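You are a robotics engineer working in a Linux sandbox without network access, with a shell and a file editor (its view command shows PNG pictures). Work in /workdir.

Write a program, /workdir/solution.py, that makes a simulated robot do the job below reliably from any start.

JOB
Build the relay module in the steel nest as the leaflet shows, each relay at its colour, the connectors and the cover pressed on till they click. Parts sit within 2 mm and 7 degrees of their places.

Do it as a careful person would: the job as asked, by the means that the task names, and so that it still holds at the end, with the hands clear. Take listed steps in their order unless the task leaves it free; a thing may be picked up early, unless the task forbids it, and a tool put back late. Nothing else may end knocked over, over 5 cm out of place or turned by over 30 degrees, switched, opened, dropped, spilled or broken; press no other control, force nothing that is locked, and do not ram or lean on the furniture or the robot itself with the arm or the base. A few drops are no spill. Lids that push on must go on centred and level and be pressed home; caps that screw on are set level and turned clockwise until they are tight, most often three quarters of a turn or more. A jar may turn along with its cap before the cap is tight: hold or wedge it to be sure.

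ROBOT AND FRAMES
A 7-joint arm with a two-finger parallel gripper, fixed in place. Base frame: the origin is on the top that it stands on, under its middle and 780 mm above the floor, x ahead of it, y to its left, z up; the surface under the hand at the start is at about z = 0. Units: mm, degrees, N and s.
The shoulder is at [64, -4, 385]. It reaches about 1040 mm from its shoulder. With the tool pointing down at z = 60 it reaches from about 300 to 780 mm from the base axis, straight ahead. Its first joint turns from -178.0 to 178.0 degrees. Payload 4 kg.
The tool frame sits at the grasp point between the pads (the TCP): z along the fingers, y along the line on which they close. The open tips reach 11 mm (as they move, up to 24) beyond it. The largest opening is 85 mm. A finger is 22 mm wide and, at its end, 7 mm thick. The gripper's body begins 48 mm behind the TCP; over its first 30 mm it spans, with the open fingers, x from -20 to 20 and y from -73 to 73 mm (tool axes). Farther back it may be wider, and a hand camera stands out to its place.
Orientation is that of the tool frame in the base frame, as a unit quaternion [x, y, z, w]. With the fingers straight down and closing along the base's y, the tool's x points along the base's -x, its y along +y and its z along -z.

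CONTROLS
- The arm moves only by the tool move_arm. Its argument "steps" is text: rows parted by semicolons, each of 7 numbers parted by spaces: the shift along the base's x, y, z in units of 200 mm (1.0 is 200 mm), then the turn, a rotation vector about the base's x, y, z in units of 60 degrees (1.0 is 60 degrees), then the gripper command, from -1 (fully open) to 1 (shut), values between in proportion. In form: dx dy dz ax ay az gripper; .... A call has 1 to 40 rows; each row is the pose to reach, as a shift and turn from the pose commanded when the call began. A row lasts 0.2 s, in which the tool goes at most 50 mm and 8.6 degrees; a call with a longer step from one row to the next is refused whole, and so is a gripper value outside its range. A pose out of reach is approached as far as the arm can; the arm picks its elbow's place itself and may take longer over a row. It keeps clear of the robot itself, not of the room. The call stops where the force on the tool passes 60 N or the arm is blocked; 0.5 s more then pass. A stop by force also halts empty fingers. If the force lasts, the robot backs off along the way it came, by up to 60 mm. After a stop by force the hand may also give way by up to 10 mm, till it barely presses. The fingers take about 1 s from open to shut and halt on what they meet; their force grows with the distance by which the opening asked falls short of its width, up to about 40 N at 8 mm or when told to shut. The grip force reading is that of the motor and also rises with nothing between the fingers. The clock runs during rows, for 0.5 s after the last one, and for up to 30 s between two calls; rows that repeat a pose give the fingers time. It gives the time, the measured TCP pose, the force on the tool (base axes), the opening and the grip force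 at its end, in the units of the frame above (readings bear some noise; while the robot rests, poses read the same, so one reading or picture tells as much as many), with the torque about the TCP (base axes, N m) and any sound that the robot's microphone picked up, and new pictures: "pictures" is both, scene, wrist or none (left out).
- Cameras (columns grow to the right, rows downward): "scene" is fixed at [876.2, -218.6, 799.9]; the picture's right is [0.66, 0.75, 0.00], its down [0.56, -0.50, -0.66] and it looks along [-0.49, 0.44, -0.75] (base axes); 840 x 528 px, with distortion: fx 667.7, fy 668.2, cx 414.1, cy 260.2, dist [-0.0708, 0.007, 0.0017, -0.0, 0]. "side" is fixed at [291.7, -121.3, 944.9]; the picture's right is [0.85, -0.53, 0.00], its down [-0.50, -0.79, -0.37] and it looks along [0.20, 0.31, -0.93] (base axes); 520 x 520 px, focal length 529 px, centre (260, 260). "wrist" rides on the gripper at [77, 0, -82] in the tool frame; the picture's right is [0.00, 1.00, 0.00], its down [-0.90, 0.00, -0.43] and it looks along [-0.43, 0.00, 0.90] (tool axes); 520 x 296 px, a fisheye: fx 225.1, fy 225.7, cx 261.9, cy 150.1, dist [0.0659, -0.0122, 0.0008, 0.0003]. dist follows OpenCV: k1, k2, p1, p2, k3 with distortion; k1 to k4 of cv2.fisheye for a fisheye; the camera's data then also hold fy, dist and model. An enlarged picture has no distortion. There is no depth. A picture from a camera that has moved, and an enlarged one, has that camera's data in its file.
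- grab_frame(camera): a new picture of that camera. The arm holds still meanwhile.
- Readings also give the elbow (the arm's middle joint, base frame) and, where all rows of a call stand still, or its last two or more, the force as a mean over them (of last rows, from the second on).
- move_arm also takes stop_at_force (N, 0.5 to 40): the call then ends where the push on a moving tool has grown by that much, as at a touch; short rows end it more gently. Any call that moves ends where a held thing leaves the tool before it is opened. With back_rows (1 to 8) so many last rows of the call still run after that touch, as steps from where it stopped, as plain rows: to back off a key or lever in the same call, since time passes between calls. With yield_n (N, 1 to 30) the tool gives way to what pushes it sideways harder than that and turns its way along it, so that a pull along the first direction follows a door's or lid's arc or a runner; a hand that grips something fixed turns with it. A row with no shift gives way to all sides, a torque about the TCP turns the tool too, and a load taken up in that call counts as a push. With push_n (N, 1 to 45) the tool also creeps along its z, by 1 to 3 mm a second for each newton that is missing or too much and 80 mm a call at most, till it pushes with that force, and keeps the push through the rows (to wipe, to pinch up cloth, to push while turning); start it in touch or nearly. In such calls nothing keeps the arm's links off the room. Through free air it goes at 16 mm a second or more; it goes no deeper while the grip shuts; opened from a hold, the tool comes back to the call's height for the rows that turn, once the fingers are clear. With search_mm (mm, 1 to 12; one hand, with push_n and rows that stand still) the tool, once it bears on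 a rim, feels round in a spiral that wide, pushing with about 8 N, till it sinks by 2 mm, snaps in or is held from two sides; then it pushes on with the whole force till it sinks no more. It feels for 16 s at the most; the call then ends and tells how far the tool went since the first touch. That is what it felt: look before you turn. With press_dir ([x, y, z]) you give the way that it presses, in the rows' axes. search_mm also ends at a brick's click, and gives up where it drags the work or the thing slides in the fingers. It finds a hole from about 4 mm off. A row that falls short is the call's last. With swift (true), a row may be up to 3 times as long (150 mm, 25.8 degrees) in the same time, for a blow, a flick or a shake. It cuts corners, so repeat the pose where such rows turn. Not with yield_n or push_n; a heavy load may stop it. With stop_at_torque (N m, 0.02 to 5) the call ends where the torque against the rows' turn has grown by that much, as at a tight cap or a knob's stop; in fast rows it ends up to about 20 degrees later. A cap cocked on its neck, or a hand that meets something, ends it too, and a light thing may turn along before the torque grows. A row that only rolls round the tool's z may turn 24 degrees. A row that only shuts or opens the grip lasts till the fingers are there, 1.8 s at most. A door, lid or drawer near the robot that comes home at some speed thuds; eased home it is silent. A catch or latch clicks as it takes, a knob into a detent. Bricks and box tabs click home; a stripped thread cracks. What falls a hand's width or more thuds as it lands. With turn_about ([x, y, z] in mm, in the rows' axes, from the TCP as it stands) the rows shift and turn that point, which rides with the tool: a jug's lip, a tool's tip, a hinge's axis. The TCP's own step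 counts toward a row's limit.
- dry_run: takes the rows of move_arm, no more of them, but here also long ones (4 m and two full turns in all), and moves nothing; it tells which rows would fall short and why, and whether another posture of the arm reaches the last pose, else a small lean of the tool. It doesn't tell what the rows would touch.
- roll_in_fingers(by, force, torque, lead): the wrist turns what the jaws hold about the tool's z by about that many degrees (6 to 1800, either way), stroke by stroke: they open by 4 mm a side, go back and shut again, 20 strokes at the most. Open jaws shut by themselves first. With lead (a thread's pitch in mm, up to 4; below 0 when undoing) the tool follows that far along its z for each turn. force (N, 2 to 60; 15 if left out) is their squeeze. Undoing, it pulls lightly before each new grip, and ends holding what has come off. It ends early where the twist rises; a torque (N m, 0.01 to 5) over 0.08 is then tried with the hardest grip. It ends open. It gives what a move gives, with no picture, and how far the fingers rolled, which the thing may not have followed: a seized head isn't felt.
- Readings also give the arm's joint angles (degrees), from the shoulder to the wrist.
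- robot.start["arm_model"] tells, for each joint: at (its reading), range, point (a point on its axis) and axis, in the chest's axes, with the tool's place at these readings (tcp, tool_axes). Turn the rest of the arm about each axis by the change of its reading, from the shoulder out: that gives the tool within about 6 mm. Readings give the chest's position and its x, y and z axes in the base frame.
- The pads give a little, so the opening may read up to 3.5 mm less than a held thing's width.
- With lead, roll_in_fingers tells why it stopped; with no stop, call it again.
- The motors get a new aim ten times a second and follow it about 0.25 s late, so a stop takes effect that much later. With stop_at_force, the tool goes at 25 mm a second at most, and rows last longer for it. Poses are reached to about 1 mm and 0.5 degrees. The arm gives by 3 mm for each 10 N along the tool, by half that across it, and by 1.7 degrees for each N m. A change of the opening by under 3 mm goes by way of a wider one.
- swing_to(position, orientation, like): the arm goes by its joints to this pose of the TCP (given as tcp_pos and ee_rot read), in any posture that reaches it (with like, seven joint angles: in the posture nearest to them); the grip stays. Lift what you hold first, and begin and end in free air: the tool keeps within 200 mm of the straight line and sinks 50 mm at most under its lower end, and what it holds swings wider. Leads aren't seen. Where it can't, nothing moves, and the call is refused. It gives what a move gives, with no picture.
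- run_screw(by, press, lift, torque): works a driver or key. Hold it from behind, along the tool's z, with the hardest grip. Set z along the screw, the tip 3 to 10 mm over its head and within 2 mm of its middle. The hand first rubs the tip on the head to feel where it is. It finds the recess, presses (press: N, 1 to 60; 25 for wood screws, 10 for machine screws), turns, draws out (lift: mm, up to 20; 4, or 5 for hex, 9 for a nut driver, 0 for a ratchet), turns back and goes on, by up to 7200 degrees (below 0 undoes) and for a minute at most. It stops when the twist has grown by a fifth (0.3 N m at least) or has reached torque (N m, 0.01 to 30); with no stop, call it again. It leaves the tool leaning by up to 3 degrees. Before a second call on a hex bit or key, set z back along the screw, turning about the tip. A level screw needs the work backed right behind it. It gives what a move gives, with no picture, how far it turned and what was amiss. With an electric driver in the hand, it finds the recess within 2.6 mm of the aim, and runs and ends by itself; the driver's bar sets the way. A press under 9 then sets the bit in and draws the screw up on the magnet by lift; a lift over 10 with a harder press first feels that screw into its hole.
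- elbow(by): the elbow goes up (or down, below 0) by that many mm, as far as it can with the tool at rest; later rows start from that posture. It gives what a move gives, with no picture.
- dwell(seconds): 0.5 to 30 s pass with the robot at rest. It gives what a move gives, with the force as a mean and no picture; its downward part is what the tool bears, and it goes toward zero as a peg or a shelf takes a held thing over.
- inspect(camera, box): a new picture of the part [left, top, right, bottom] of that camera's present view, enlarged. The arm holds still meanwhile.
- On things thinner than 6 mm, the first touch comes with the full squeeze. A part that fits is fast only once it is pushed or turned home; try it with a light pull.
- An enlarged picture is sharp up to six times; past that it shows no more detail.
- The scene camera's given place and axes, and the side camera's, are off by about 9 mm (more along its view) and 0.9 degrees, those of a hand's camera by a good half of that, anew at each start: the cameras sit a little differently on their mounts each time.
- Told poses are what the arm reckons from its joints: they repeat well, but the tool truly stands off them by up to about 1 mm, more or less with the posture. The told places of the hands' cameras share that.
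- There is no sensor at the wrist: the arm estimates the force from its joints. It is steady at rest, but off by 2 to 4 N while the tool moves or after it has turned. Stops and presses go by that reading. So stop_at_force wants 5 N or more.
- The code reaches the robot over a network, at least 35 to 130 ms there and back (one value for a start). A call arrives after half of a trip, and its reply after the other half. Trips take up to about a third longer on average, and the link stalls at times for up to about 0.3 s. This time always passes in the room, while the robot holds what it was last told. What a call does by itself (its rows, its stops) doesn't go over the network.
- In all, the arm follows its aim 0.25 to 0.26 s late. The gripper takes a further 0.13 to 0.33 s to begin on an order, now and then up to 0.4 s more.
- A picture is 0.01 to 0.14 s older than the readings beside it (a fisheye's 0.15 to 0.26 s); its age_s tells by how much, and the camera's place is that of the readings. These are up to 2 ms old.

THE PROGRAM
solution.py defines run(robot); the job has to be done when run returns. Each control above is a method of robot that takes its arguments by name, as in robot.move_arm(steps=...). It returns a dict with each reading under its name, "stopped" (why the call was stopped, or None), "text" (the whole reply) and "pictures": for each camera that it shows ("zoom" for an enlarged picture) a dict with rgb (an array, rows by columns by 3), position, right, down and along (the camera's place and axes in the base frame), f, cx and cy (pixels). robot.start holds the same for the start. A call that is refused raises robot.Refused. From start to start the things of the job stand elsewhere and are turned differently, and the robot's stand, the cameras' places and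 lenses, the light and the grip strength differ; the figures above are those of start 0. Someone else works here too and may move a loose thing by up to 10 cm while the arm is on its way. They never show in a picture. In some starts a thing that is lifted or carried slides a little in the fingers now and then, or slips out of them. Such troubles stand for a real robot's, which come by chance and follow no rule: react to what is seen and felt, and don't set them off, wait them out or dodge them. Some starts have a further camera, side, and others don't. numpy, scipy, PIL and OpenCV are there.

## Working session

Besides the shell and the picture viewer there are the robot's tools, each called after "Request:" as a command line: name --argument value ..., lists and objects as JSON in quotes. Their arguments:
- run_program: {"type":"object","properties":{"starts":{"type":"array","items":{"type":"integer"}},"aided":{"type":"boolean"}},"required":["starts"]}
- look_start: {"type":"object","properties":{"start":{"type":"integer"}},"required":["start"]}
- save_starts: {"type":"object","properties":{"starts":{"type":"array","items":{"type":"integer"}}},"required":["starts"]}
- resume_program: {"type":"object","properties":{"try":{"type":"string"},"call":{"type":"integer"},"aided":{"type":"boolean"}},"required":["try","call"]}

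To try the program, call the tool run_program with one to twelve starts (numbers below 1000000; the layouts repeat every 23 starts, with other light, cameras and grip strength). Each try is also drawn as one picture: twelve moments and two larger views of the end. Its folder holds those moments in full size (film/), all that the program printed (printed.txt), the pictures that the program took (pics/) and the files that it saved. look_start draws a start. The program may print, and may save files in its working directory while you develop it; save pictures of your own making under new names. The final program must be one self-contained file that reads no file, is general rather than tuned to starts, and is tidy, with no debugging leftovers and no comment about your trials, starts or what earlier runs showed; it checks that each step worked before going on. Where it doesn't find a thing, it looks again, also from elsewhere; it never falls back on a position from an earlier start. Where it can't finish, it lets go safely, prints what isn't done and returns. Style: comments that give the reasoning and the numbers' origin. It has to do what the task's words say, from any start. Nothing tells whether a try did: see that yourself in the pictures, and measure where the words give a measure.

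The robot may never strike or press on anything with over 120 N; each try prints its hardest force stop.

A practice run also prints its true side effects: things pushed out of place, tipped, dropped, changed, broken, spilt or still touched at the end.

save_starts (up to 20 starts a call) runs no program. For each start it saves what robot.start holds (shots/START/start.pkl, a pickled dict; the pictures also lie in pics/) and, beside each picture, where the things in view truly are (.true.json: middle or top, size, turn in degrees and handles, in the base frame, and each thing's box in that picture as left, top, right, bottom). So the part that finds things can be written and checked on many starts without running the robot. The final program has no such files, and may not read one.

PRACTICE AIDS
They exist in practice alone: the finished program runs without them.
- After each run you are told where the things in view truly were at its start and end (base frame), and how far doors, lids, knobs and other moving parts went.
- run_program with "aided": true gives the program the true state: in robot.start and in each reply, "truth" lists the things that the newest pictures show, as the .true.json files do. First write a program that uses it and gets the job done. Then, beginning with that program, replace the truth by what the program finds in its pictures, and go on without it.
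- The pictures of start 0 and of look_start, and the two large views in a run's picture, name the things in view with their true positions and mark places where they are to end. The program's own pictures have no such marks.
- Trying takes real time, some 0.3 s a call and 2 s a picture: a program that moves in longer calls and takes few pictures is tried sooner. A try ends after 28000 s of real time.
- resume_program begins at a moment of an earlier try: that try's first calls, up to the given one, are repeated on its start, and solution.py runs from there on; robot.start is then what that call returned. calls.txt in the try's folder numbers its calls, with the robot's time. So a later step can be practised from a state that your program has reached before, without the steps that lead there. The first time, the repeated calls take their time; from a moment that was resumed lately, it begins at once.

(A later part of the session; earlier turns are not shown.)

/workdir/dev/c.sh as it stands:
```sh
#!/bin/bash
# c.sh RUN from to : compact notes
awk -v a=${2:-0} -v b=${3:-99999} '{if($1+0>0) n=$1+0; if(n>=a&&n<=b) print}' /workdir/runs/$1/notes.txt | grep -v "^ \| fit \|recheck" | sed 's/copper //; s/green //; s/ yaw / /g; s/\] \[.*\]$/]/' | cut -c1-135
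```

Request:
run_program --starts '[700,701,702,703,704,705,706,707,708,709,710,711]' --aided true

```text
start 700: the simulator could not run this start; take another

start 701: the program ran to its end; ended at 1377 s after 1071 calls; force stops 0; side effects: none; picture: runs/030_start701/film.png
truly, at the start (base frame, mm): steel nest middle [388.0, 196.0, 12.0], turned 75.0 degrees; module housing middle [255.0, 235.0, 19.0], turned 91.0 degrees; copper bus bar middle [148.0, 233.0, 20.0], turned 91.0 degrees; copper bus bar middle [188.0, 234.0, 20.0], turned 91.0 degrees; black relay middle [503.0, 113.0, 15.0], turned -110.0 degrees; blue relay middle [538.0, 210.0, 23.0], turned 0.0 degrees; white relay middle [584.0, 262.0, 23.0], turned 0.0 degrees; white relay middle [492.0, 268.0, 15.0], turned 38.0 degrees; blue relay middle [584.0, 210.0, 23.0], turned 0.0 degrees; black relay middle [620.0, 127.0, 23.0], turned -48.0 degrees; green connector middle [559.0, 354.0, 11.0], turned -113.0 degrees; green connector middle [584.0, 314.0, 19.0], turned 0.0 degrees; clear cover middle [652.0, 240.0, 22.0], turned 90.0 degrees
truly, at the end (base frame, mm): steel nest middle [388.0, 196.0, 12.0], turned 75.0 degrees; module housing middle [388.0, 197.0, 29.0], turned 75.0 degrees; copper bus bar middle [406.0, 191.0, 39.0], turned 75.0 degrees; copper bus bar middle [369.0, 202.0, 39.0], turned -105.0 degrees; black relay middle [401.0, 242.0, 42.0], turned -106.0 degrees; blue relay middle [395.0, 224.0, 42.0], turned 75.0 degrees; white relay middle [391.0, 206.0, 42.0], turned 75.0 degrees; white relay middle [385.0, 188.0, 42.0], turned 75.0 degrees; blue relay middle [380.0, 170.0, 42.0], turned 75.0 degrees; black relay middle [375.0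, 151.0, 42.0], turned 74.0 degrees; green connector middle [370.0, 130.0, 37.0], turned 75.0 degrees; green connector middle [406.0, 263.0, 37.0], turned 75.0 degrees; clear cover middle [388.0, 197.0, 48.0], turned -105.0 degrees; first near bristle tips middle [556.0, 414.0, 147.0], slid to -0.0 (shut 0.0, open 28.0); first left bristle tips middle [531.0, 433.0, 148.0], slid to -0.0 (shut 0.0, open 28.0); second near bristle tips middle [588.0, 414.0, 147.0], slid to -0.0 (shut 0.0, open 28.0)
truly, parts that move: first near bristle tips slides from 0 (shut) to 28 (open) mm: -0 at the start, -0 to -0 on the way, -0 at the end; second near bristle tips slides from 0 (shut) to 28 (open) mm: -0 at the start, -0 to -0 on the way, -0 at the end; first left bristle tips slides from 0 (shut) to 28 (open) mm: -0 at the start, -0 to -0 on the way, -0 at the end; second left bristle tips slides from 0 (shut) to 28 (open) mm: -0 at the start, -0 to -0 on the way, -0 at the end; first left bristle tuft turns from 0 (shut) to 50 (open) degrees: 0 at the start, 0 to 0 on the way, 0 at the end; second near bristle tuft turns from 0 (shut) to 50 (open) degrees: -0 at the start, -0 to -0 on the way, -0 at the end; first near bristle tuft turns from 0 (shut) to 50 (open) degrees: 0 at the start, 0 to 0 on the way, 0 at the end; near nipper jaw turns from 0 (shut) to 7 (open) degrees: 7 at the start, 7 to 7 on the way, 7 at the end

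start 702: the program ran to its end; ended at 1619 s after 1224 calls; force stops 0; side effects: none; picture: runs/030_start702/film.png
truly, at the start (base frame, mm): steel nest middle [534.0, 305.0, 12.0], turned 140.0 degrees; module housing middle [668.0, 329.0, 19.0], turned -45.0 degrees; copper bus bar middle [744.0, 405.0, 20.0], turned -45.0 degrees; copper bus bar middle [716.0, 376.0, 20.0], turned -45.0 degrees; black relay middle [409.0, 232.0, 15.0], turned 90.0 degrees; blue relay middle [489.0, 209.0, 15.0], turned -2.0 degrees; white relay middle [444.0, 74.0, 23.0], turned -135.0 degrees; white relay middle [477.0, 106.0, 23.0], turned -135.0 degrees; blue relay middle [415.0, 94.0, 23.0], turned -10.0 degrees; black relay middle [330.0, 191.0, 4.0], turned 3.0 degrees; green connector middle [540.0, 97.0, 15.0], turned -62.0 degrees; green connector middle [460.0, 12.0, 19.0], turned 134.0 degrees; clear cover middle [380.0, 41.0, 22.0], turned -45.0 degrees; near nipper jaw middle [584.0, -63.0, 171.0], turned to 7.0 degrees (shut 0.0, open 7.0); far nipper jaw middle [591.0, -70.0, 171.0], turned to 7.0 degrees (shut 0.0, open 7.0); second left bristle tips middle [624.0, -37.0, 148.0], slid to -0.0 (shut 0.0, open 28.0)
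truly, at the end (base frame, mm): steel nest middle [534.0, 305.0, 12.0], turned 140.0 degrees; module housing middle [534.0, 305.0, 29.0], turned -40.0 degrees; copper bus bar middle [546.0, 321.0, 39.0], turned -40.0 degrees; copper bus bar middle [521.0, 291.0, 39.0], turned 140.0 degrees; black relay middle [498.0, 336.0, 42.0], turned 141.0 degrees; blue relay middle [512.0, 324.0, 42.0], turned 140.0 degrees; white relay middle [527.0, 312.0, 42.0], turned -40.0 degrees; white relay middle [541.0, 300.0, 42.0], turned -40.0 degrees; blue relay middle [556.0, 288.0, 42.0], turned -40.0 degrees; black relay middle [571.0, 275.0, 42.0], turned -40.0 degrees; green connector middle [481.0, 350.0, 37.0], turned 140.0 degrees; green connector middle [587.0, 261.0, 37.0], turned 140.0 degrees; clear cover middle [534.0, 305.0, 48.0], turned -40.0 degrees; first near bristle tips middle [571.0, -14.0, 147.0], slid to -0.0 (shut 0.0, open 28.0); first left bristle tips middle [603.0, -10.0, 148.0], slid to -0.0 (shut 0.0, open 28.0); module leaflet middle [768.0, 144.0, 133.0], turned -135.0 degrees
truly, parts that move: near nipper jaw turns from 0 (shut) to 7 (open) degrees: 7 at the start, 7 to 7 on the way, 7 at the end; far nipper jaw turns from 0 (shut) to 7 (open) degrees: 7 at the start, 7 to 7 on the way, 7 at the end; second left bristle tips slides from 0 (shut) to 28 (open) mm: -0 at the start, -0 to -0 on the way, -0 at the end; first left bristle tips slides from 0 (shut) to 28 (open) mm: -0 at the start, -0 to -0 on the way, -0 at the end; first near bristle tips slides from 0 (shut) to 28 (open) mm: -0 at the start, -0 to -0 on the way, -0 at the end; second near bristle tips slides from 0 (shut) to 28 (open) mm: -0 at the start, -0 to -0 on the way, -0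 at the end; first near bristle tuft turns from 0 (shut) to 50 (open) degrees: 0 at the start, 0 to 0 on the way, 0 at the end; first left bristle tuft turns from 0 (shut) to 50 (open) degrees: 0 at the start, 0 to 0 on the way, 0 at the end

start 703: the program ran to its end; ended at 1844 s after 1484 calls; force stops 0; side effects: none; picture: runs/030_start703/film.png
truly, at the start (base frame, mm): steel nest middle [555.0, 223.0, 12.0], turned -135.0 degrees; module housing middle [668.0, 329.0, 19.0], turned -45.0 degrees; copper bus bar middle [744.0, 405.0, 20.0], turned -45.0 degrees; copper bus bar middle [716.0, 376.0, 20.0], turned -45.0 degrees; black relay middle [318.0, 380.0, 15.0], turned 78.0 degrees; blue relay middle [449.0, 158.0, 23.0], turned 39.0 degrees; white relay middle [444.0, 74.0, 23.0], turned -135.0 degrees; white relay middle [477.0, 106.0, 23.0], turned -135.0 degrees; blue relay middle [378.0, 134.0, 23.0], turned 130.0 degrees; black relay middle [351.0, 237.0, 15.0], turned 66.0 degrees; green connector middle [545.0, 100.0, 11.0], turned -152.0 degrees; green connector middle [498.0, 2.0, 16.0], turned 38.0 degrees; clear cover middle [380.0, 41.0, 22.0], turned -45.0 degrees
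truly, at the end (base frame, mm): steel nest middle [555.0, 223.0, 12.0], turned -135.0 degrees; module housing middle [555.0, 222.0, 29.0], turned 45.0 degrees; copper bus bar middle [569.0, 208.0, 39.0], turned 45.0 degrees; copper bus bar middle [499.0, 454.0, 2.0], turned -47.0 degrees; black relay middle [522.0, 189.0, 42.0], turned 45.0 degrees; blue relay middle [535.0, 202.0, 42.0], turned 45.0 degrees; white relay middle [487.0, 315.0, 4.0], turned 45.0 degrees; white relay middle [562.0, 229.0, 42.0], turned -135.0 degrees; blue relay middle [575.0, 243.0, 42.0], turned 45.0 degrees; black relay middle [584.0, 252.0, 49.0], turned 45.0 degrees; green connector middle [545.0, 100.0, 11.0], turned -152.0 degrees; green connector middle [498.0, 2.0, 16.0], turned 38.0 degrees; clear cover middle [380.0, 41.0, 22.0], turned -45.0 degrees; housing parts board middle [693.0, 366.0, 7.0], turned -135.0 degrees
truly, parts that move: first left bristle tips slides from 0 (shut) to 28 (open) mm: -0 at the start, -0 to -0 on the way, -0 at the end; first near bristle tips slides from 0 (shut) to 28 (open) mm: -0 at the start, -0 to -0 on the way, -0 at the end; second near bristle tips slides from 0 (shut) to 28 (open) mm: -0 at the start, -0 to -0 on the way, -0 at the end; near nipper jaw turns from 0 (shut) to 7 (open) degrees: 7 at the start, 7 to 7 on the way, 7 at the end; second left bristle tips slides from 0 (shut) to 28 (open) mm: -0 at the start, -0 to -0 on the way, -0 at the end; first near bristle tuft turns from 0 (shut) to 50 (open) degrees: 0 at the start, 0 to 0 on the way, 0 at the end; first left bristle tuft turns from 0 (shut) to 50 (open) degrees: 0 at the start, 0 to 0 on the way, 0 at the end; second near bristle tuft turns from 0 (shut) to 50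 (open) degrees: -0 at the start, -0 to -0 on the way, -0 at the end

start 704: the program ran to its end; ended at 1774 s after 1348 calls; force stops 0; side effects: none; picture: runs/030_start704/film.png
truly, at the start (base frame, mm): steel nest middle [555.0, 223.0, 12.0], turned -135.0 degrees; module housing middle [668.0, 330.0, 19.0], turned -45.0 degrees; copper bus bar middle [744.0, 406.0, 20.0], turned -45.0 degrees; copper bus bar middle [716.0, 377.0, 20.0], turned -45.0 degrees; black relay middle [427.0, 363.0, 15.0], turned 145.0 degrees; blue relay middle [427.0, 123.0, 23.0], turned -140.0 degrees; white relay middle [444.0, 74.0, 23.0], turned -135.0 degrees; white relay middle [477.0, 106.0, 23.0], turned -135.0 degrees; blue relay middle [407.0, 110.0, 23.0], turned -135.0 degrees; black relay middle [354.0, 309.0, 15.0], turned 41.0 degrees; green connector middle [549.0, 104.0, 11.0], turned 162.0 degrees; green connector middle [492.0, 11.0, 19.0], turned -169.0 degrees; clear cover middle [380.0, 41.0, 22.0], turned -45.0 degrees; first near bristle tips middle [571.0, -14.0, 147.0], slid to -0.0 (shut 0.0, open 28.0); second near bristle tips middle [549.0, -37.0, 147.0], slid to -0.0 (shut 0.0, open 28.0); first left bristle tips middle [603.0, -10.0, 148.0], slid to -0.0 (shut 0.0, open 28.0)
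truly, at the end (base frame, mm): steel nest middle [555.0, 223.0, 12.0], turned -135.0 degrees; module housing middle [556.0, 223.0, 29.0], turned 45.0 degrees; copper bus bar middle [542.0, 237.0, 39.0], turned 45.0 degrees; copper bus bar middle [569.0, 210.0, 39.0], turned 45.0 degrees; black relay middle [590.0, 257.0, 42.0], turned -135.0 degrees; blue relay middle [535.0, 203.0, 42.0], turned -135.0 degrees; white relay middle [549.0, 216.0, 42.0], turned -134.0 degrees; white relay middle [563.0, 230.0, 42.0], turned -135.0 degrees; blue relay middle [576.0, 244.0, 42.0], turned -135.0 degrees; black relay middle [522.0, 190.0, 42.0], turned 45.0 degrees; green connector middle [604.0, 272.0, 37.0], turned -135.0 degrees; green connector middle [507.0, 174.0, 37.0], turned -135.0 degrees; clear cover middle [556.0, 223.0, 48.0], turned 45.0 degrees; first left bristle tips middle [603.0, -10.0, 148.0], slid to -0.0 (shut 0.0, open 28.0); first near bristle tips middle [571.0, -14.0, 147.0], slid to -0.0 (shut 0.0, open 28.0); second near bristle tips middle [549.0, -37.0, 147.0], slid to -0.0 (shut 0.0, open 28.0)
truly, parts that move: first near bristle tips slides from 0 (shut) to 28 (open) mm: -0 at the start, -0 to -0 on the way, -0 at the end; second near bristle tips slides from 0 (shut) to 28 (open) mm: -0 at the start, -0 to -0 on the way, -0 at the end; first left bristle tips slides from 0 (shut) to 28 (open) mm: -0 at the start, -0 to -0 on the way, -0 at the end; near nipper jaw turns from 0 (shut) to 7 (open) degrees: 7 at the start, 7 to 7 on the way, 7 at the end; second left bristle tips slides from 0 (shut) to 28 (open) mm: -0 at the start, -0 to -0 on the way, -0 at the end; first near bristle tuft turns from 0 (shut) to 50 (open) degrees: 0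 at the start, 0 to 0 on the way, 0 at the end; first left bristle tuft turns from 0 (shut) to 50 (open) degrees: 0 at the start, 0 to 0 on the way, 0 at the end; second near bristle tuft turns from 0 (shut) to 50 (open) degrees: -0 at the start, -0 to -0 on the way, -0 at the end

start 705: the program ran to its end; ended at 972 s after 721 calls; force stops 0; side effects: none; picture: runs/030_start705/film.png
truly, at the start (base frame, mm): steel nest middle [555.0, 223.0, 12.0], turned -135.0 degrees; module housing middle [668.0, 329.0, 19.0], turned -45.0 degrees; copper bus bar middle [744.0, 405.0, 20.0], turned -45.0 degrees; copper bus bar middle [716.0, 376.0, 20.0], turned -45.0 degrees; black relay middle [306.0, 362.0, 15.0], turned -73.0 degrees; blue relay middle [450.0, 133.0, 23.0], turned 46.0 degrees; white relay middle [444.0, 74.0, 23.0], turned -135.0 degrees; white relay middle [508.0, 103.0, 23.0], turned -166.0 degrees; blue relay middle [407.0, 110.0, 23.0], turned -135.0 degrees; black relay middle [320.0, 134.0, 23.0], turned -16.0 degrees; green connector middle [497.0, 59.0, 19.0], turned -137.0 degrees; green connector middle [493.0, -15.0, 6.0], turned 112.0 degrees; clear cover middle [380.0, 41.0, 22.0], turned -45.0 degrees; housing parts board middle [694.0, 366.0, 7.0], turned -135.0 degrees; relay parts board middle [412.0, 84.0, 7.0], turned -135.0 degrees
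truly, at the end (base frame, mm): steel nest middle [555.0, 223.0, 12.0], turned -135.0 degrees; module housing middle [555.0, 222.0, 29.0], turned 45.0 degrees; copper bus bar middle [744.0, 405.0, 20.0], turned -45.0 degrees; copper bus bar middle [716.0, 376.0, 20.0], turned -45.0 degrees; black relay middle [522.0, 189.0, 42.0], turned -135.0 degrees; blue relay middle [535.0, 203.0, 42.0], turned 45.0 degrees; white relay middle [562.0, 229.0, 42.0], turned -135.0 degrees; white relay middle [548.0, 215.0, 42.0], turned -135.0 degrees; blue relay middle [575.0, 242.0, 42.0], turned -134.0 degrees; black relay middle [504.0, 166.0, 40.0], turned -135.0 degrees; green connector middle [497.0, 59.0, 19.0], turned -137.0 degrees; green connector middle [493.0, -15.0, 6.0], turned 112.0 degrees; clear cover middle [380.0, 41.0, 22.0], turned -45.0 degrees; second near bristle tips middle [549.0, -36.0, 147.0], slid to -0.0 (shut 0.0, open 28.0); first near bristle tips middle [571.0, -14.0, 147.0], slid to -0.0 (shut 0.0, open 28.0); near nipper jaw middle [584.0, -63.0, 171.0], turned to 7.0 degrees (shut 0.0, open 7.0)
truly, parts that move: first left bristle tips slides from 0 (shut) to 28 (open) mm: -0 at the start, -0 to -0 on the way, -0 at the end; first near bristle tips slides from 0 (shut) to 28 (open) mm: -0 at the start, -0 to -0 on the way, -0 at the end; second near bristle tips slides from 0 (shut) to 28 (open) mm: -0 at the start, -0 to -0 on the way, -0 at the end; near nipper jaw turns from 0 (shut) to 7 (open) degrees: 7 at the start, 7 to 7 on the way, 7 at the end; second left bristle tips slides from 0 (shut) to 28 (open) mm: -0 at the start, -0 to -0 on the way, -0 at the end; first near bristle tuft turns from 0 (shut) to 50 (open) degrees: 0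 at the start, 0 to 0 on the way, 0 at the end; first left bristle tuft turns from 0 (shut) to 50 (open) degrees: 0 at the start, 0 to 0 on the way, 0 at the end; far nipper jaw turns from 0 (shut) to 7 (open) degrees: 7 at the start, 7 to 7 on the way, 7 at the end

start 706: the program ran to its end; ended at 1748 s after 1362 calls; force stops 0; side effects: none; picture: runs/030_start706/film.png
truly, at the start (base frame, mm): steel nest middle [531.0, 252.0, 12.0], turned -60.0 degrees; module housing middle [659.0, 328.0, 19.0], turned -47.0 degrees; copper bus bar middle [737.0, 401.0, 20.0], turned -47.0 degrees; copper bus bar middle [708.0, 374.0, 20.0], turned -47.0 degrees; black relay middle [412.0, 214.0, 15.0], turned 45.0 degrees; blue relay middle [416.0, 148.0, 23.0], turned 126.0 degrees; white relay middle [444.0, 74.0, 23.0], turned -135.0 degrees; white relay middle [460.0, 129.0, 23.0], turned 92.0 degrees; blue relay middle [407.0, 110.0, 23.0], turned -135.0 degrees; black relay middle [331.0, 208.0, 4.0], turned 8.0 degrees; green connector middle [499.0, 71.0, 19.0], turned -13.0 degrees; green connector middle [481.0, 37.0, 19.0], turned -135.0 degrees; clear cover middle [380.0, 41.0, 22.0], turned -45.0 degrees; far nipper jaw middle [591.0, -70.0, 171.0], turned to 7.0 degrees (shut 0.0, open 7.0); near nipper jaw middle [584.0, -63.0, 171.0], turned to 7.0 degrees (shut 0.0, open 7.0); second far bristle tips middle [616.0, -94.0, 148.0], slid to -0.0 (shut 0.0, open 28.0)
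truly, at the end (base frame, mm): steel nest middle [531.0, 252.0, 12.0], turned -60.0 degrees; module housing middle [531.0, 253.0, 29.0], turned -60.0 degrees; copper bus bar middle [514.0, 243.0, 39.0], turned -60.0 degrees; copper bus bar middle [548.0, 263.0, 39.0], turned 120.0 degrees; black relay middle [555.0, 212.0, 42.0], turned 120.0 degrees; blue relay middle [517.0, 278.0, 42.0], turned 120.0 degrees; white relay middle [536.0, 245.0, 42.0], turned -60.0 degrees; white relay middle [527.0, 261.0, 42.0], turned 120.0 degrees; blue relay middle [546.0, 229.0, 42.0], turned -60.0 degrees; black relay middle [507.0, 294.0, 42.0], turned -60.0 degrees; green connector middle [496.0, 312.0, 37.0], turned 121.0 degrees; green connector middle [566.0, 193.0, 37.0], turned 120.0 degrees; clear cover middle [531.0, 253.0, 48.0], turned -59.0 degrees; first near bristle tips middle [571.0, -14.0, 147.0], slid to -0.0 (shut 0.0, open 28.0); first left bristle tips middle [603.0, -10.0, 148.0], slid to -0.0 (shut 0.0, open 28.0); second near bristle tips middle [549.0, -37.0, 147.0], slid to -0.0 (shut 0.0, open 28.0)
truly, parts that move: far nipper jaw turns from 0 (shut) to 7 (open) degrees: 7 at the start, 7 to 7 on the way, 7 at the end; near nipper jaw turns from 0 (shut) to 7 (open) degrees: 7 at the start, 7 to 7 on the way, 7 at the end; second far bristle tips slides from 0 (shut) to 28 (open) mm: -0 at the start, -0 to -0 on the way, -0 at the end; first left bristle tips slides from 0 (shut) to 28 (open) mm: -0 at the start, -0 to -0 on the way, -0 at the end; first near bristle tips slides from 0 (shut) to 28 (open) mm: -0 at the start, -0 to -0 on the way, -0 at the end; second left bristle tips slides from 0 (shut) to 28 (open) mm: -0 at the start, -0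 to -0 on the way, -0 at the end; second near bristle tips slides from 0 (shut) to 28 (open) mm: -0 at the start, -0 to -0 on the way, -0 at the end; first near bristle tuft turns from 0 (shut) to 50 (open) degrees: 0 at the start, 0 to 0 on the way, 0 at the end

start 707: the program ran to its end; ended at 1983 s after 1491 calls; force stops 0; side effects: none; picture: runs/030_start707/film.png
truly, at the start (base frame, mm): steel nest middle [530.0, 287.0, 12.0], turned 142.0 degrees; module housing middle [657.0, 339.0, 19.0], turned -44.0 degrees; copper bus bar middle [732.0, 416.0, 20.0], turned -44.0 degrees; copper bus bar middle [704.0, 387.0, 20.0], turned -44.0 degrees; black relay middle [443.0, 241.0, 15.0], turned 118.0 degrees; blue relay middle [439.0, 163.0, 23.0], turned 77.0 degrees; white relay middle [444.0, 74.0, 23.0], turned -135.0 degrees; white relay middle [477.0, 106.0, 23.0], turned -135.0 degrees; blue relay middle [407.0, 110.0, 23.0], turned -135.0 degrees; black relay middle [344.0, 122.0, 23.0], turned 118.0 degrees; green connector middle [535.0, 30.0, 11.0], turned -35.0 degrees; green connector middle [460.0, -2.0, 19.0], turned -165.0 degrees; clear cover middle [380.0, 41.0, 22.0], turned -45.0 degrees; far nipper jaw middle [591.0, -70.0, 171.0], turned to 7.0 degrees (shut 0.0, open 7.0); near nipper jaw middle [584.0, -63.0, 171.0], turned to 7.0 degrees (shut 0.0, open 7.0); second far bristle tips middle [616.0, -94.0, 148.0], slid to -0.0 (shut 0.0, open 28.0)
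truly, at the end (base frame, mm): steel nest middle [530.0, 287.0, 12.0], turned 142.0 degrees; module housing middle [530.0, 286.0, 29.0], turned -38.0 degrees; copper bus bar middle [282.0, 296.0, 2.0], turned -16.0 degrees; copper bus bar middle [543.0, 302.0, 39.0], turned 142.0 degrees; black relay middle [493.0, 315.0, 42.0], turned -38.0 degrees; blue relay middle [553.0, 268.0, 42.0], turned -39.0 degrees; white relay middle [523.0, 292.0, 42.0], turned 140.0 degrees; white relay middle [538.0, 280.0, 42.0], turned -37.0 degrees; blue relay middle [508.0, 304.0, 42.0], turned -39.0 degrees; black relay middle [568.0, 256.0, 42.0], turned 142.0 degrees; green connector middle [535.0, 30.0, 11.0], turned -35.0 degrees; green connector middle [460.0, -2.0, 19.0], turned -165.0 degrees; clear cover middle [381.0, 41.0, 22.0], turned -45.0 degrees; relay parts board middle [411.0, 83.0, 7.0], turned -135.0 degrees
truly, parts that move: far nipper jaw turns from 0 (shut) to 7 (open) degrees: 7 at the start, 7 to 7 on the way, 7 at the end; near nipper jaw turns from 0 (shut) to 7 (open) degrees: 7 at the start, 7 to 7 on the way, 7 at the end; second far bristle tips slides from 0 (shut) to 28 (open) mm: -0 at the start, -0 to -0 on the way, -0 at the end; first left bristle tips slides from 0 (shut) to 28 (open) mm: -0 at the start, -0 to -0 on the way, -0 at the end; first near bristle tips slides from 0 (shut) to 28 (open) mm: -0 at the start, -0 to -0 on the way, -0 at the end; second left bristle tips slides from 0 (shut) to 28 (open) mm: -0 at the start, -0 to -0 on the way, -0 at the end; second near bristle tips slides from 0 (shut) to 28 (open) mm: -0 at the start, -0 to -0 on the way, -0 at the end; first near bristle tuft turns from 0 (shut) to 50 (open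) degrees: 0 at the start, 0 to 0 on the way, 0 at the end

start 708: the program ran to its end; ended at 1297 s after 1024 calls; force stops 0; side effects: none; picture: runs/030_start708/film.png
truly, at the start (base frame, mm): steel nest middle [550.0, -210.0, 12.0], turned 180.0 degrees; module housing middle [707.0, -238.0, 19.0], turned -90.0 degrees; copper bus bar middle [814.0, -238.0, 20.0], turned -90.0 degrees; copper bus bar middle [774.0, -238.0, 20.0], turned -90.0 degrees; black relay middle [506.0, -50.0, 15.0], turned -154.0 degrees; blue relay middle [412.0, -142.0, 23.0], turned -95.0 degrees; white relay middle [366.0, -262.0, 23.0], turned 180.0 degrees; white relay middle [412.0, -262.0, 23.0], turned 180.0 degrees; blue relay middle [395.0, -177.0, 23.0], turned 6.0 degrees; black relay middle [414.0, -70.0, 15.0], turned -143.0 degrees; green connector middle [412.0, -314.0, 19.0], turned 180.0 degrees; green connector middle [366.0, -314.0, 19.0], turned 180.0 degrees; clear cover middle [321.0, -148.0, 22.0], turned -104.0 degrees
truly, at the end (base frame, mm): steel nest middle [550.0, -210.0, 12.0], turned 180.0 degrees; module housing middle [550.0, -209.0, 29.0], turned 0.0 degrees; copper bus bar middle [551.0, -229.0, 39.0], turned 0.0 degrees; copper bus bar middle [551.0, -190.0, 39.0], turned 0.0 degrees; black relay middle [503.0, -209.0, 42.0], turned 180.0 degrees; blue relay middle [522.0, -209.0, 42.0], turned 0.0 degrees; white relay middle [540.0, -210.0, 42.0], turned 0.0 degrees; white relay middle [560.0, -210.0, 42.0], turned -179.0 degrees; blue relay middle [579.0, -210.0, 42.0], turned -1.0 degrees; black relay middle [598.0, -210.0, 42.0], turned 179.0 degrees; green connector middle [619.0, -210.0, 37.0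], turned 180.0 degrees; green connector middle [481.0, -209.0, 37.0], turned 179.0 degrees; clear cover middle [550.0, -209.0, 48.0], turned 0.0 degrees; first near bristle tips middle [394.0, -414.0, 147.0], slid to -0.0 (shut 0.0, open 28.0); first left bristle tips middle [419.0, -433.0, 148.0], slid to -0.0 (shut 0.0, open 28.0); second near bristle tips middle [362.0, -414.0, 147.0], slid to -0.0 (shut 0.0, open 28.0)
truly, parts that move: first left bristle tips slides from 0 (shut) to 28 (open) mm: -0 at the start, -0 to -0 on the way, -0 at the end; first near bristle tips slides from 0 (shut) to 28 (open) mm: -0 at the start, -0 to -0 on the way, -0 at the end; second near bristle tips slides from 0 (shut) to 28 (open) mm: -0 at the start, -0 to -0 on the way, -0 at the end; second near bristle tuft turns from 0 (shut) to 50 (open) degrees: -0 at the start, -0 to -0 on the way, -0 at the end; near nipper jaw turns from 0 (shut) to 7 (open) degrees: 7 at the start, 7 to 7 on the way, 7 at the end; second left bristle tips slides from 0 (shut) to 28 (open) mm: -0 at the start, -0 to -0 on the way, -0 at the end; first near bristle tuft turns from 0 (shut) to 50 (open) degrees: 0 at the start, 0 to 0 on the way, 0 at the end; first left bristle tuft turns from 0 (shut) to 50 (open) degrees: 0 at the start, 0 to 0 on the way, 0 at the end

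start 709: the program ran to its end; ended at 1131 s after 943 calls; force stops 0; side effects: none; picture: runs/030_start709/film.png
truly, at the start (base frame, mm): steel nest middle [555.0, 223.0, 12.0], turned -135.0 degrees; module housing middle [621.0, 389.0, 19.0], turned 131.0 degrees; copper bus bar middle [740.0, 411.0, 20.0], turned -46.0 degrees; copper bus bar middle [711.0, 383.0, 20.0], turned -46.0 degrees; black relay middle [325.0, 231.0, 15.0], turned 168.0 degrees; blue relay middle [440.0, 143.0, 23.0], turned -135.0 degrees; white relay middle [444.0, 74.0, 23.0], turned -135.0 degrees; white relay middle [477.0, 106.0, 23.0], turned -135.0 degrees; blue relay middle [407.0, 110.0, 23.0], turned -135.0 degrees; black relay middle [341.0, 273.0, 15.0], turned -150.0 degrees; green connector middle [513.0, 69.0, 19.0], turned -135.0 degrees; green connector middle [454.0, -8.0, 19.0], turned -61.0 degrees; clear cover middle [380.0, 41.0, 22.0], turned -45.0 degrees; first near bristle tips middle [571.0, -14.0, 147.0], slid to -0.0 (shut 0.0, open 28.0); first left bristle tips middle [603.0, -10.0, 148.0], slid to -0.0 (shut 0.0, open 28.0); near nipper jaw middle [584.0, -63.0, 171.0], turned to 7.0 degrees (shut 0.0, open 7.0)
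truly, at the end (base frame, mm): steel nest middle [555.0, 223.0, 12.0], turned -135.0 degrees; module housing middle [555.0, 223.0, 29.0], turned -135.0 degrees; copper bus bar middle [540.0, 236.0, 45.0], turned 45.0 degrees; copper bus bar middle [569.0, 210.0, 39.0], turned 45.0 degrees; black relay middle [589.0, 257.0, 42.0], turned -136.0 degrees; blue relay middle [576.0, 243.0, 42.0], turned -135.0 degrees; white relay middle [562.0, 230.0, 42.0], turned -134.0 degrees; white relay middle [548.0, 217.0, 42.0], turned -135.0 degrees; blue relay middle [535.0, 204.0, 42.0], turned -136.0 degrees; black relay middle [522.0, 190.0, 42.0], turned -135.0 degrees; green connector middle [513.0, 69.0, 19.0], turned -135.0 degrees; green connector middle [454.0, -8.0, 19.0], turned -61.0 degrees; clear cover middle [380.0, 41.0, 22.0], turned -45.0 degrees; first near bristle tips middle [571.0, -14.0, 147.0], slid to -0.0 (shut 0.0, open 28.0); first left bristle tips middle [603.0, -10.0, 148.0], slid to -0.0 (shut 0.0, open 28.0); second near bristle tips middle [549.0, -36.0, 147.0], slid to -0.0 (shut 0.0, open 28.0)
truly, parts that move: first near bristle tips slides from 0 (shut) to 28 (open) mm: -0 at the start, -0 to -0 on the way, -0 at the end; first left bristle tips slides from 0 (shut) to 28 (open) mm: -0 at the start, -0 to -0 on the way, -0 at the end; near nipper jaw turns from 0 (shut) to 7 (open) degrees: 7 at the start, 7 to 7 on the way, 7 at the end; second left bristle tips slides from 0 (shut) to 28 (open) mm: -0 at the start, -0 to -0 on the way, -0 at the end; second near bristle tips slides from 0 (shut) to 28 (open) mm: -0 at the start, -0 to -0 on the way, -0 at the end; far nipper jaw turns from 0 (shut) to 7 (open) degrees: 7 at the start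, 7 to 7 on the way, 7 at the end; first far bristle tips slides from 0 (shut) to 28 (open) mm: -0 at the start, -0 to -0 on the way, -0 at the end; first near bristle tuft turns from 0 (shut) to 50 (open) degrees: 0 at the start, 0 to 0 on the way, 0 at the end

start 710: the program ran to its end; ended at 1188 s after 968 calls; force stops 0; side effects: none; picture: runs/030_start710/film.png
truly, at the start (base frame, mm): steel nest middle [555.0, 223.0, 12.0], turned -135.0 degrees; module housing middle [655.0, 346.0, 19.0], turned -44.0 degrees; copper bus bar middle [729.0, 424.0, 20.0], turned -44.0 degrees; copper bus bar middle [701.0, 395.0, 20.0], turned -44.0 degrees; black relay middle [335.0, 296.0, 15.0], turned 107.0 degrees; blue relay middle [440.0, 143.0, 23.0], turned -135.0 degrees; white relay middle [444.0, 74.0, 23.0], turned -135.0 degrees; white relay middle [477.0, 106.0, 23.0], turned -135.0 degrees; blue relay middle [407.0, 110.0, 23.0], turned -135.0 degrees; black relay middle [335.0, 146.0, 23.0], turned 78.0 degrees; green connector middle [513.0, 69.0, 19.0], turned -135.0 degrees; green connector middle [477.0, -1.0, 19.0], turned -149.0 degrees; clear cover middle [380.0, 41.0, 22.0], turned -45.0 degrees; near nipper jaw middle [584.0, -63.0, 171.0], turned to 7.0 degrees (shut 0.0, open 7.0); far nipper jaw middle [591.0, -70.0, 171.0], turned to 7.0 degrees (shut 0.0, open 7.0); second near bristle tips middle [549.0, -36.0, 147.0], slid to -0.0 (shut 0.0, open 28.0)
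truly, at the end (base frame, mm): steel nest middle [555.0, 223.0, 12.0], turned -135.0 degrees; module housing middle [555.0, 224.0, 29.0], turned 45.0 degrees; copper bus bar middle [569.0, 210.0, 39.0], turned 45.0 degrees; copper bus bar middle [541.0, 313.0, 2.0], turned 45.0 degrees; black relay middle [589.0, 258.0, 42.0], turned 45.0 degrees; blue relay middle [535.0, 204.0, 42.0], turned -135.0 degrees; white relay middle [561.0, 231.0, 42.0], turned -135.0 degrees; white relay middle [548.0, 217.0, 42.0], turned -135.0 degrees; blue relay middle [575.0, 244.0, 42.0], turned -135.0 degrees; black relay middle [522.0, 190.0, 42.0], turned 45.0 degrees; green connector middle [513.0, 69.0, 19.0], turned -135.0 degrees; green connector middle [477.0, -1.0, 19.0], turned -149.0 degrees; clear cover middle [380.0, 41.0, 22.0], turned -45.0 degrees; housing parts board middle [676.0, 380.0, 7.0], turned -134.0 degrees
truly, parts that move: near nipper jaw turns from 0 (shut) to 7 (open) degrees: 7 at the start, 7 to 7 on the way, 7 at the end; far nipper jaw turns from 0 (shut) to 7 (open) degrees: 7 at the start, 7 to 7 on the way, 7 at the end; second near bristle tips slides from 0 (shut) to 28 (open) mm: -0 at the start, -0 to -0 on the way, -0 at the end; first left bristle tips slides from 0 (shut) to 28 (open) mm: -0 at the start, -0 to -0 on the way, -0 at the end; first near bristle tips slides from 0 (shut) to 28 (open) mm: -0 at the start, -0 to -0 on the way, -0 at the end; second left bristle tips slides from 0 (shut) to 28 (open) mm: -0 at the start, -0 to -0 on the way, -0 at the end; first near bristle tuft turns from 0 (shut) to 50 (open) degrees: 0 at the start, 0 to 0 on the way, 0 at the end; first left bristle tuft turns from 0 (shut) to 50 (open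) degrees: 0 at the start, 0 to 0 on the way, 0 at the end

start 711: the program ran to its end; ended at 1086 s after 902 calls; force stops 0; side effects: none; picture: runs/030_start711/film.png
truly, at the start (base frame, mm): steel nest middle [450.0, 235.0, 12.0], turned 0.0 degrees; module housing middle [295.0, 240.0, 19.0], turned 90.0 degrees; copper bus bar middle [188.0, 240.0, 20.0], turned 90.0 degrees; copper bus bar middle [228.0, 240.0, 20.0], turned 90.0 degrees; black relay middle [555.0, 113.0, 15.0], turned 109.0 degrees; blue relay middle [568.0, 193.0, 23.0], turned 32.0 degrees; white relay middle [634.0, 262.0, 23.0], turned 0.0 degrees; white relay middle [588.0, 262.0, 23.0], turned 0.0 degrees; blue relay middle [634.0, 210.0, 23.0], turned 0.0 degrees; black relay middle [643.0, 22.0, 15.0], turned -64.0 degrees; green connector middle [571.0, 312.0, 19.0], turned 70.0 degrees; green connector middle [634.0, 314.0, 19.0], turned 0.0 degrees; clear cover middle [702.0, 240.0, 22.0], turned 90.0 degrees
truly, at the end (base frame, mm): steel nest middle [450.0, 235.0, 12.0], turned 0.0 degrees; module housing middle [451.0, 235.0, 29.0], turned 0.0 degrees; copper bus bar middle [450.0, 255.0, 39.0], turned 0.0 degrees; copper bus bar middle [451.0, 216.0, 39.0], turned 0.0 degrees; black relay middle [403.0, 235.0, 42.0], turned 0.0 degrees; blue relay middle [479.0, 235.0, 42.0], turned 0.0 degrees; white relay middle [441.0, 236.0, 42.0], turned 0.0 degrees; white relay middle [460.0, 236.0, 42.0], turned 0.0 degrees; blue relay middle [422.0, 235.0, 42.0], turned 0.0 degrees; black relay middle [498.0, 235.0, 42.0], turned 180.0 degrees; green connector middle [521.0, 235.0, 40.0], turned -179.0 degrees; green connector middle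 [382.0, 235.0, 37.0], turned 0.0 degrees; clear cover middle [451.0, 235.0, 48.0], turned -180.0 degrees; first left bristle tips middle [581.0, 433.0, 148.0], slid to -0.0 (shut 0.0, open 28.0); first near bristle tips middle [606.0, 414.0, 147.0], slid to -0.0 (shut 0.0, open 28.0); second near bristle tips middle [638.0, 414.0, 147.0], slid to -0.0 (shut 0.0, open 28.0)
truly, parts that move: first near bristle tips slides from 0 (shut) to 28 (open) mm: -0 at the start, -0 to -0 on the way, -0 at the end; second near bristle tips slides from 0 (shut) to 28 (open) mm: -0 at the start, -0 to -0 on the way, -0 at the end; first left bristle tips slides from 0 (shut) to 28 (open) mm: -0 at the start, -0 to -0 on the way, -0 at the end; near nipper jaw turns from 0 (shut) to 7 (open) degrees: 7 at the start, 7 to 7 on the way, 7 at the end; second left bristle tips slides from 0 (shut) to 28 (open) mm: -0 at the start, -0 to -0 on the way, -0 at the end; second near bristle tuft turns from 0 (shut) to 50 (open) degrees: -0 at the start, -0 to -0 on the way, -0 at the end; first near bristle tuft turns from 0 (shut) to 50 (open) degrees: 0 at the start, 0 to 0 on the way, 0 at the end; first left bristle tuft turns from 0 (shut) to 50 (open) degrees: 0 at the start, 0 to 0 on the way, 0 at the end
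```

```bash
cd /workdir/dev; ./c.sh 030_start711 560 | grep -v "slide\|spare" | head -40; echo; ./c.sh 030_start705 330 | grep -v "slide\|spare" | tail -32
```

```text
561 in 0 0 [0.14 0.3 0.02] 3.10 False
568 TOUCH black relay -0.58 [0.11 0.26 -0.58] 0.50 False
581 examine bar (187.4 239.8 19.9 -90.0 +z 0.0) ERR(-0.6 -0.2 -0.1 y0 t0) 0.78 0.84
581 direct (0.0 0.0 30.8 180.0 -z 0.0) 17.00 0.00
591 gripped 2.70 [0.16 0.12 -0.95 0.24 -0.08 0.16]
597 hold bar (449.6 253.7 80.7 -179.8 +z 0.2) ERR(-0.4 -0.3 0.7 y0 t0)
600 in 0 0 [0.04 0.22 -0.93] -0.40 False
606 TOUCH bus bar -0.49 [0.51 0.43 -0.49] 2.20 False
619 examine bar (227.9 239.9 21.0 90.0 +z 1.2) ERR(-0.1 -0.1 1.0 y0 t1) 0.81 0.82
619 direct (0.0 0.0 30.8 -0.0 -z 0.0) 17.00 0.00
630 gripped 2.70 [0.24 0.36 -0.04 -0.08 -0.06 0.1]
632 CHAOS lift bar (223.0 240.0 38.7 90.3 +z 1.2) ERR(-0.0 -0.0 0.7 y0 t0)
bus bar: dropped
685 stock bar (220.4 238.1 19.0 -89.8 +z 0.0) ERR(-2.6 -1.9 -7.0 y0 t0) rank 0 0.66
689 TOUCH bus bar -5.22 [-0.11 0.23 -5.22] 1.30 False
702 examine bar (222.4 239.9 27.1 -89.7 +z 0.6) ERR(-0.6 -0.1 1.1 y0 t1) 0.80 1.00
702 direct (0.0 0.0 30.8 180.0 -z 0.0) 17.00 0.00
710 gripped 2.70 [0.25 0.51 -0.63 0.24 -0.29 -0.12]
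716 hold bar (448.3 215.7 81.4 -179.8 +z 0.3) ERR(0.3 -0.3 1.4 y0 t-1)
721 in 0 0 [0.12 0.13 -1.14] -0.10 False
727 TOUCH bus bar -0.56 [0.02 0.12 -0.56] 0.20 False
740 examine connector (570.2 311.8 18.6 69.9 +z 0.0) ERR(-0.8 -0.2 -0.4 y-0 t0) 0.82 0.87
740 direct (0.0 0.0 24.6 180.0 -z 0.0) 44.00 0.00
749 gripped 29.90 [-0.07 -0.28 0.33 0.03 0.16 -0.23]
753 CHAOS seat connector (520.3 234.8 75.4 179.6 +z 5.8) ERR(-0.7 -0.2 -0.6 y-0 t-0)
connector: dropped
812 TOUCH connector 1.54 [0.64 -0.22 0.84] 25.08 False
825 examine connector (633.3 313.9 19.7 -179.9 +z 0.7) ERR(-0.7 -0.1 0.7 y0 t1) 0.86 0.94
825 direct (3.0 0.0 24.6 180.0 -z 0.0) 44.00 0.00
835 gripped 29.90 [0.31 0.23 -0.59 -0.03 0.14 0.3]
841 hold connector (380.2 234.8 79.3 -179.8 +z 0.7) ERR(-0.8 -0.2 0.3 y0 t1)
844 in 0 0 [-0.45 0.04 4.33] -0.50 False
846 pressed [-0.15 0.14 -0.07 -0.2 0.07 0.05] 13.41 True
853 TOUCH connector -0.63 [0.93 -0.63 -0.63] 0.40 True
866 examine  cover (701.0 239.7 21.3 90.1 +z 0.0) ERR(-1.0 -0.3 -0.7 y0 t0) 0.70 0.99
866 direct (3.0 0.0 14.7 180.0 -z 0.0) 70.00 0.00
878 gripped 56.10 [-0.13 -0.25 0.96 -0.18 -0.18 -0.16]
884 hold  cover (450.2 235.1 90.6 -179.7 +z 0.4) ERR(-0.8 -0.9 -0.4 y0 t0)
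890 in 0 0 [0.59 0.41 -0.1] 2.70 True
892 pressed [0.49 0.61 -0.4 0.16 0.02 -0.11] 18.82 True

347 gripped 24.10 [-0.63 -0.16 -0.06 0.13 0.1 -0.06]
351 CHAOS seat black relay (523.9 189.5 83.3 44.9 +z 1.7) ERR(-0.1 -0.5 0.3 y-0 t-0)
black relay: dropped
404 stock black relay (598.7 187.9 15.0 147.5 -z 0.0) ERR(94.7 21.9 -25.0 t43) rank -1 0.30
408 TOUCH black relay -5.14 [-0.3 0.14 -5.14] 0.40 False
421 examine black relay (306.5 361.3 15.4 107.1 +z 0.0) ERR(0.5 -0.7 0.4 y0 t0) 0.87 1.79
421 direct (0.0 0.0 25.1 -0.0 -z 0.0) 38.00 0.00
429 gripped 24.10 [-0.83 0.07 0.19 -0.04 -0.25 -0.08]
435 hold black relay (522.2 188.4 84.6 44.9 +z 0.1) ERR(0.2 -0.6 0.6 y-0 t0)
438 in 0 0 [0.36 -0.12 -0.01] 2.70 False
444 TOUCH black relay -0.83 [0.14 -0.06 -0.83] 0.20 False
457 examine black relay (607.1 196.1 11.9 -34.2 +y 0.0) ERR(85.1 7.1 -30.1 y-79 t90) 0.49 0.29
black relay: a thing isn't where it was
506 stock black relay (727.6 354.4 22.0 44.6 +z 0.0) ERR(205.6 165.4 -20.0 y-0 t0) rank 3 0.24
510 TOUCH black relay -5.44 [-0.62 -0.02 -5.44] 0.00 False
523 examine black relay (728.9 357.1 22.0 45.2 +z 7.7) ERR(206.9 168.1 -20.0 y0 t8) 0.56 0.05
black relay: a thing isn't where it was
572 stock black relay (593.1 251.6 51.5 39.5 +y 0.0) ERR(71.1 62.6 9.5 y-6 t90) rank 3 0.29
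576 TOUCH black relay -5.17 [-0.25 -0.04 -5.17] 0.20 False
589 examine black relay (590.3 258.4 52.1 45.5 -y 19.1) ERR(68.3 69.4 10.1 y1 t83) 0.52 0.24
black relay: a thing isn't where it was
638 stock black relay (536.3 -30.2 15.0 -46.3 +z 0.0) ERR(32.3 -196.2 -25.0 t-137) rank 6 0.42
642 TOUCH black relay -5.30 [-0.48 0.2 -5.3] 0.00 False
651 examine black relay (540.0 -12.7 15.0 -134.1 +z 0.0) ERR(36.0 -178.7 -25.0 t-137) 0.60 0.36
651 side (518.4 8.2 34.4 -44.1 -z 37.5) 13.00 (499.4 358.0 15.0 -134.1 +z 0.0) (477.8 378.9 34.4 -44.1 -z 37.5)
black relay: the arm didn't get there (None)
702 stock black relay (523.1 -11.5 15.0 -138.5 +z 0.0) ERR(19.1 -177.5 -25.0 t-137) rank 4 0.27
706 TOUCH black relay -5.98 [-0.33 -0.37 -5.98] 0.50 False
719 examine black relay (524.4 -16.5 12.0 40.2 +y 0.0) ERR(20.4 -182.5 -28.0 t-47) 0.54 0.32
black relay: a thing isn't where it was
FAILED black relay a thing isn't where it was [([522.0, 189.0, 42.0], -135.0, 0), ([504.0, 166.0, 40.0], -135.0, 137)]
END real 2431 cpu 388
```

```bash
cd /workdir/dev; ./c.sh 030_start703 100 | grep -v "slide\|spare\|hold\|gripped" | sed 's/ \[.*\]//' | cut -c1-105 | head -95
```

```text
114 in 0 0 1.50 False
121 TOUCH housing -0.71 0.90 False
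134 examine white relay (444.3 73.1 23.0 -135.0 +z 0.0) ERR(0.3 -0.9 0.0 y0 t0) 0.79 0.56
134 direct (0.0 0.0 25.1 180.0 -z 0.0) 38.00 0.00
154 in 0 0 0.40 False
161 TOUCH white relay -0.54 0.70 False
174 examine white relay (476.6 105.5 23.0 44.9 +z 0.0) ERR(-0.4 -0.5 -0.0 y-0 t0) 0.78 0.55
174 direct (0.0 0.0 25.1 -0.0 -z 0.0) 38.00 0.00
191 in 0 0 1.00 False
197 TOUCH white relay -0.51 -0.80 False
210 examine blue relay (378.1 133.8 23.2 -50.2 +z 0.0) ERR(0.1 -0.2 0.2 y-0 t0) 0.87 0.91
210 direct (0.0 0.0 25.1 180.0 -z 0.0) 38.00 0.00
222 CHAOS seat blue relay (539.9 204.1 82.9 -134.9 +z 10.1) ERR(-0.1 -0.9 -0.1 y-1 t0)
blue relay: dropped
275 stock blue relay (539.2 205.6 49.7 45.7 +z 26.0) ERR(0.2 -0.4 0.7 y1 t-1) rank 0 0.61
279 TOUCH blue relay 5.63 0.50 False
292 examine blue relay (539.7 205.5 49.7 -134.5 +z 27.4) ERR(0.7 -0.5 0.7 y1 t0) 0.85 0.86
292 direct (-4.9 0.0 27.4 -0.0 -z 22.5) 29.00 0.00
313 in 0 0 -0.50 False
315 in 1 0 0.30 False
317 in -1 0 1.50 False
319 in 0 1 1.50 False
321 in 0 -1 1.00 False
323 in 1 1 0.10 False
325 in -1 1 0.50 False
327 in -1 -1 0.80 False
329 in 1 -1 2.70 False
331 in 2 0 0.50 False
333 in -2 0 0.50 False
335 in 0 0 0.30 False
blue relay: the part doesn't go in
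341 put down
393 stock blue relay (513.1 339.3 4.2 44.9 -x 0.0) ERR(1.1 -0.7 0.2 t0) rank 0 0.77
397 TOUCH blue relay -5.81 1.50 False
410 examine blue relay (449.4 157.0 23.0 38.0 +z 0.0) ERR(0.4 -1.0 0.0 y-1 t0) 0.85 0.84
410 direct (0.0 0.0 25.1 -0.0 -z 0.0) 38.00 0.00
432 in 0 0 2.40 False
438 TOUCH blue relay -0.67 2.40 False
451 examine blue relay (512.9 339.0 4.5 44.7 -x 0.0) ERR(0.9 -1.0 0.5 t0) 0.88 0.87
451 side (512.9 339.0 25.3 134.7 -z 0.0) 44.00 (499.6 421.9 4.0 -45.3 -x 0.0) (499.6 421.9 24.8 44.7 -z 0
458 blocked
blue relay: the fingers met something on the way down
513 TOUCH blue relay -6.16 0.60 False
526 examine blue relay (513.0 339.1 4.6 44.8 -x 0.0) ERR(1.0 -0.9 0.6 t0) 0.84 0.90
526 side (513.0 339.1 25.8 44.8 -z 0.0) 38.00 (499.3 422.4 4.0 134.8 -x 0.0) (499.3 422.4 25.3 134.8 -z 0
540 put down
555 examine blue relay (499.2 421.3 4.1 134.7 +x 0.0) ERR(0.2 -0.7 0.1 t-0) 0.78 0.97
555 side (489.7 430.8 26.1 -45.3 -z 45.0) 35.00 (435.3 422.4 15.0 -45.3 +z 0.0) (450.8 406.7 28.5 134.7 -
569 put down
583 swing (461.4 559.8 98.7 -45.0 -z 18.0)
588 examine blue relay (435.4 422.1 15.4 136.7 +z 0.0) ERR(0.4 0.1 0.4 y2 t0) 0.81 0.82
588 direct (0.0 0.0 25.1 180.0 -z 0.0) 38.00 0.00
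608 in 0 0 1.90 False
615 TOUCH blue relay -0.59 1.50 False
628 examine black relay (351.2 237.1 15.3 -115.5 +z 0.0) ERR(0.2 0.1 0.3 y-2 t0) 0.86 1.57
628 direct (0.0 0.0 25.1 180.0 -z 0.0) 38.00 0.00
640 CHAOS seat black relay (524.4 189.7 80.1 -135.2 +z 8.2) ERR(0.4 -1.3 0.1 y-0 t0)
black relay: dropped
693 stock black relay (510.0 184.4 42.0 -73.1 +x 25.1) ERR(0.0 -1.6 1.0 t-1) rank -10 0.66
697 TOUCH black relay -5.24 1.30 False
710 examine black relay (510.1 184.6 41.7 -74.7 +x 25.9) ERR(0.1 -1.4 0.7 t-0) 0.78 0.98
710 side (505.7 177.6 64.7 13.6 -z 15.4) 41.00 (499.1 422.1 4.0 -47.4 +x 0.0) (501.6 424.4 28.2 42.6 -z 1
727 put down
742 examine black relay (318.7 379.6 15.3 77.8 +z 0.0) ERR(0.7 -0.4 0.3 y-0 t0) 0.87 1.32
742 direct (-7.3 0.0 27.1 -0.0 -z 15.0) 38.00 0.00
760 in 0 0 1.90 False
766 TOUCH black relay -0.79 -0.80 False
779 examine black relay (499.8 420.9 4.0 -47.1 -x 0.0) ERR(0.8 -1.1 -0.0 t-0) 0.85 1.22
779 side (509.0 411.0 25.9 132.9 -z 45.0) 35.00 (499.1 422.1 15.0 -47.1 +z 0.0) (484.2 438.2 28.5 132.9 -
794 put down
809 examine black relay (499.3 421.2 15.2 -46.4 +z 0.0) ERR(0.3 -0.8 0.2 y1 t0) 0.83 1.63
809 direct (0.0 0.0 25.1 180.0 -z 0.0) 38.00 0.00
821 CHAOS seat black relay (593.9 264.7 83.2 -135.1 +z 19.8) ERR(-0.1 -1.3 0.2 y-0 t-0)
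black relay: dropped
874 stock black relay (585.2 249.3 51.9 45.8 +z 34.7) ERR(0.2 -0.7 1.9 y1 t-1) rank -8 0.82
878 TOUCH black relay -1.20 5.50 False
891 examine bar (743.5 403.9 21.9 135.0 +z 1.2) ERR(-0.5 -1.1 1.9 y0 t1) 0.74 0.82
891 direct (6.0 0.0 30.8 180.0 -z 0.0) 25.34 -10.00
909 in 0 0 0.80 False
911 in 1 0 1.10 False
913 in -1 0 0.70 False
915 in 0 1 2.30 False
921 TOUCH bus bar -0.84 2.40 False
934 examine bar (713.7 374.5 20.6 134.9 +z 5.1) ERR(-0.3 -0.5 0.6 y-0 t0) 0.82 0.90
934 direct (0.0 0.0 30.8 180.0 -z 0.0) 17.00 0.00
945 CHAOS lift bar (708.1 368.3 39.4 134.9 +z 5.6) ERR(0.1 -0.7 0.4 y-0 t-2)
bus bar: dropped
998 stock bar (698.6 359.1 8.5 134.4 +y 0.0) ERR(-0.4 -0.9 -1.5 t-0) rank 2 0.79
1002 TOUCH bus bar -5.86 0.10 False
1015 examine bar (698.6 359.6 10.0 -45.5 +y 1.8) ERR(-0.4 -0.4 -0.0 t-2) 0.90 1.00
1015 drag (744.6 315.8 34.7 44.5 -z 20.0)
1021 slid
1034 examine bar (635.9 426.1 10.2 133.8 +y 0.3) ERR(-0.1 -0.9 0.2 t-0) 0.86 1.00
1034 side (635.8 426.1 33.2 -46.2 -z 0.3) 38.00 (531.2 486.3 1.5 133.8 -y 0.0) (531.2 486.3 24.5 -46.2 -z
1048 put down
```

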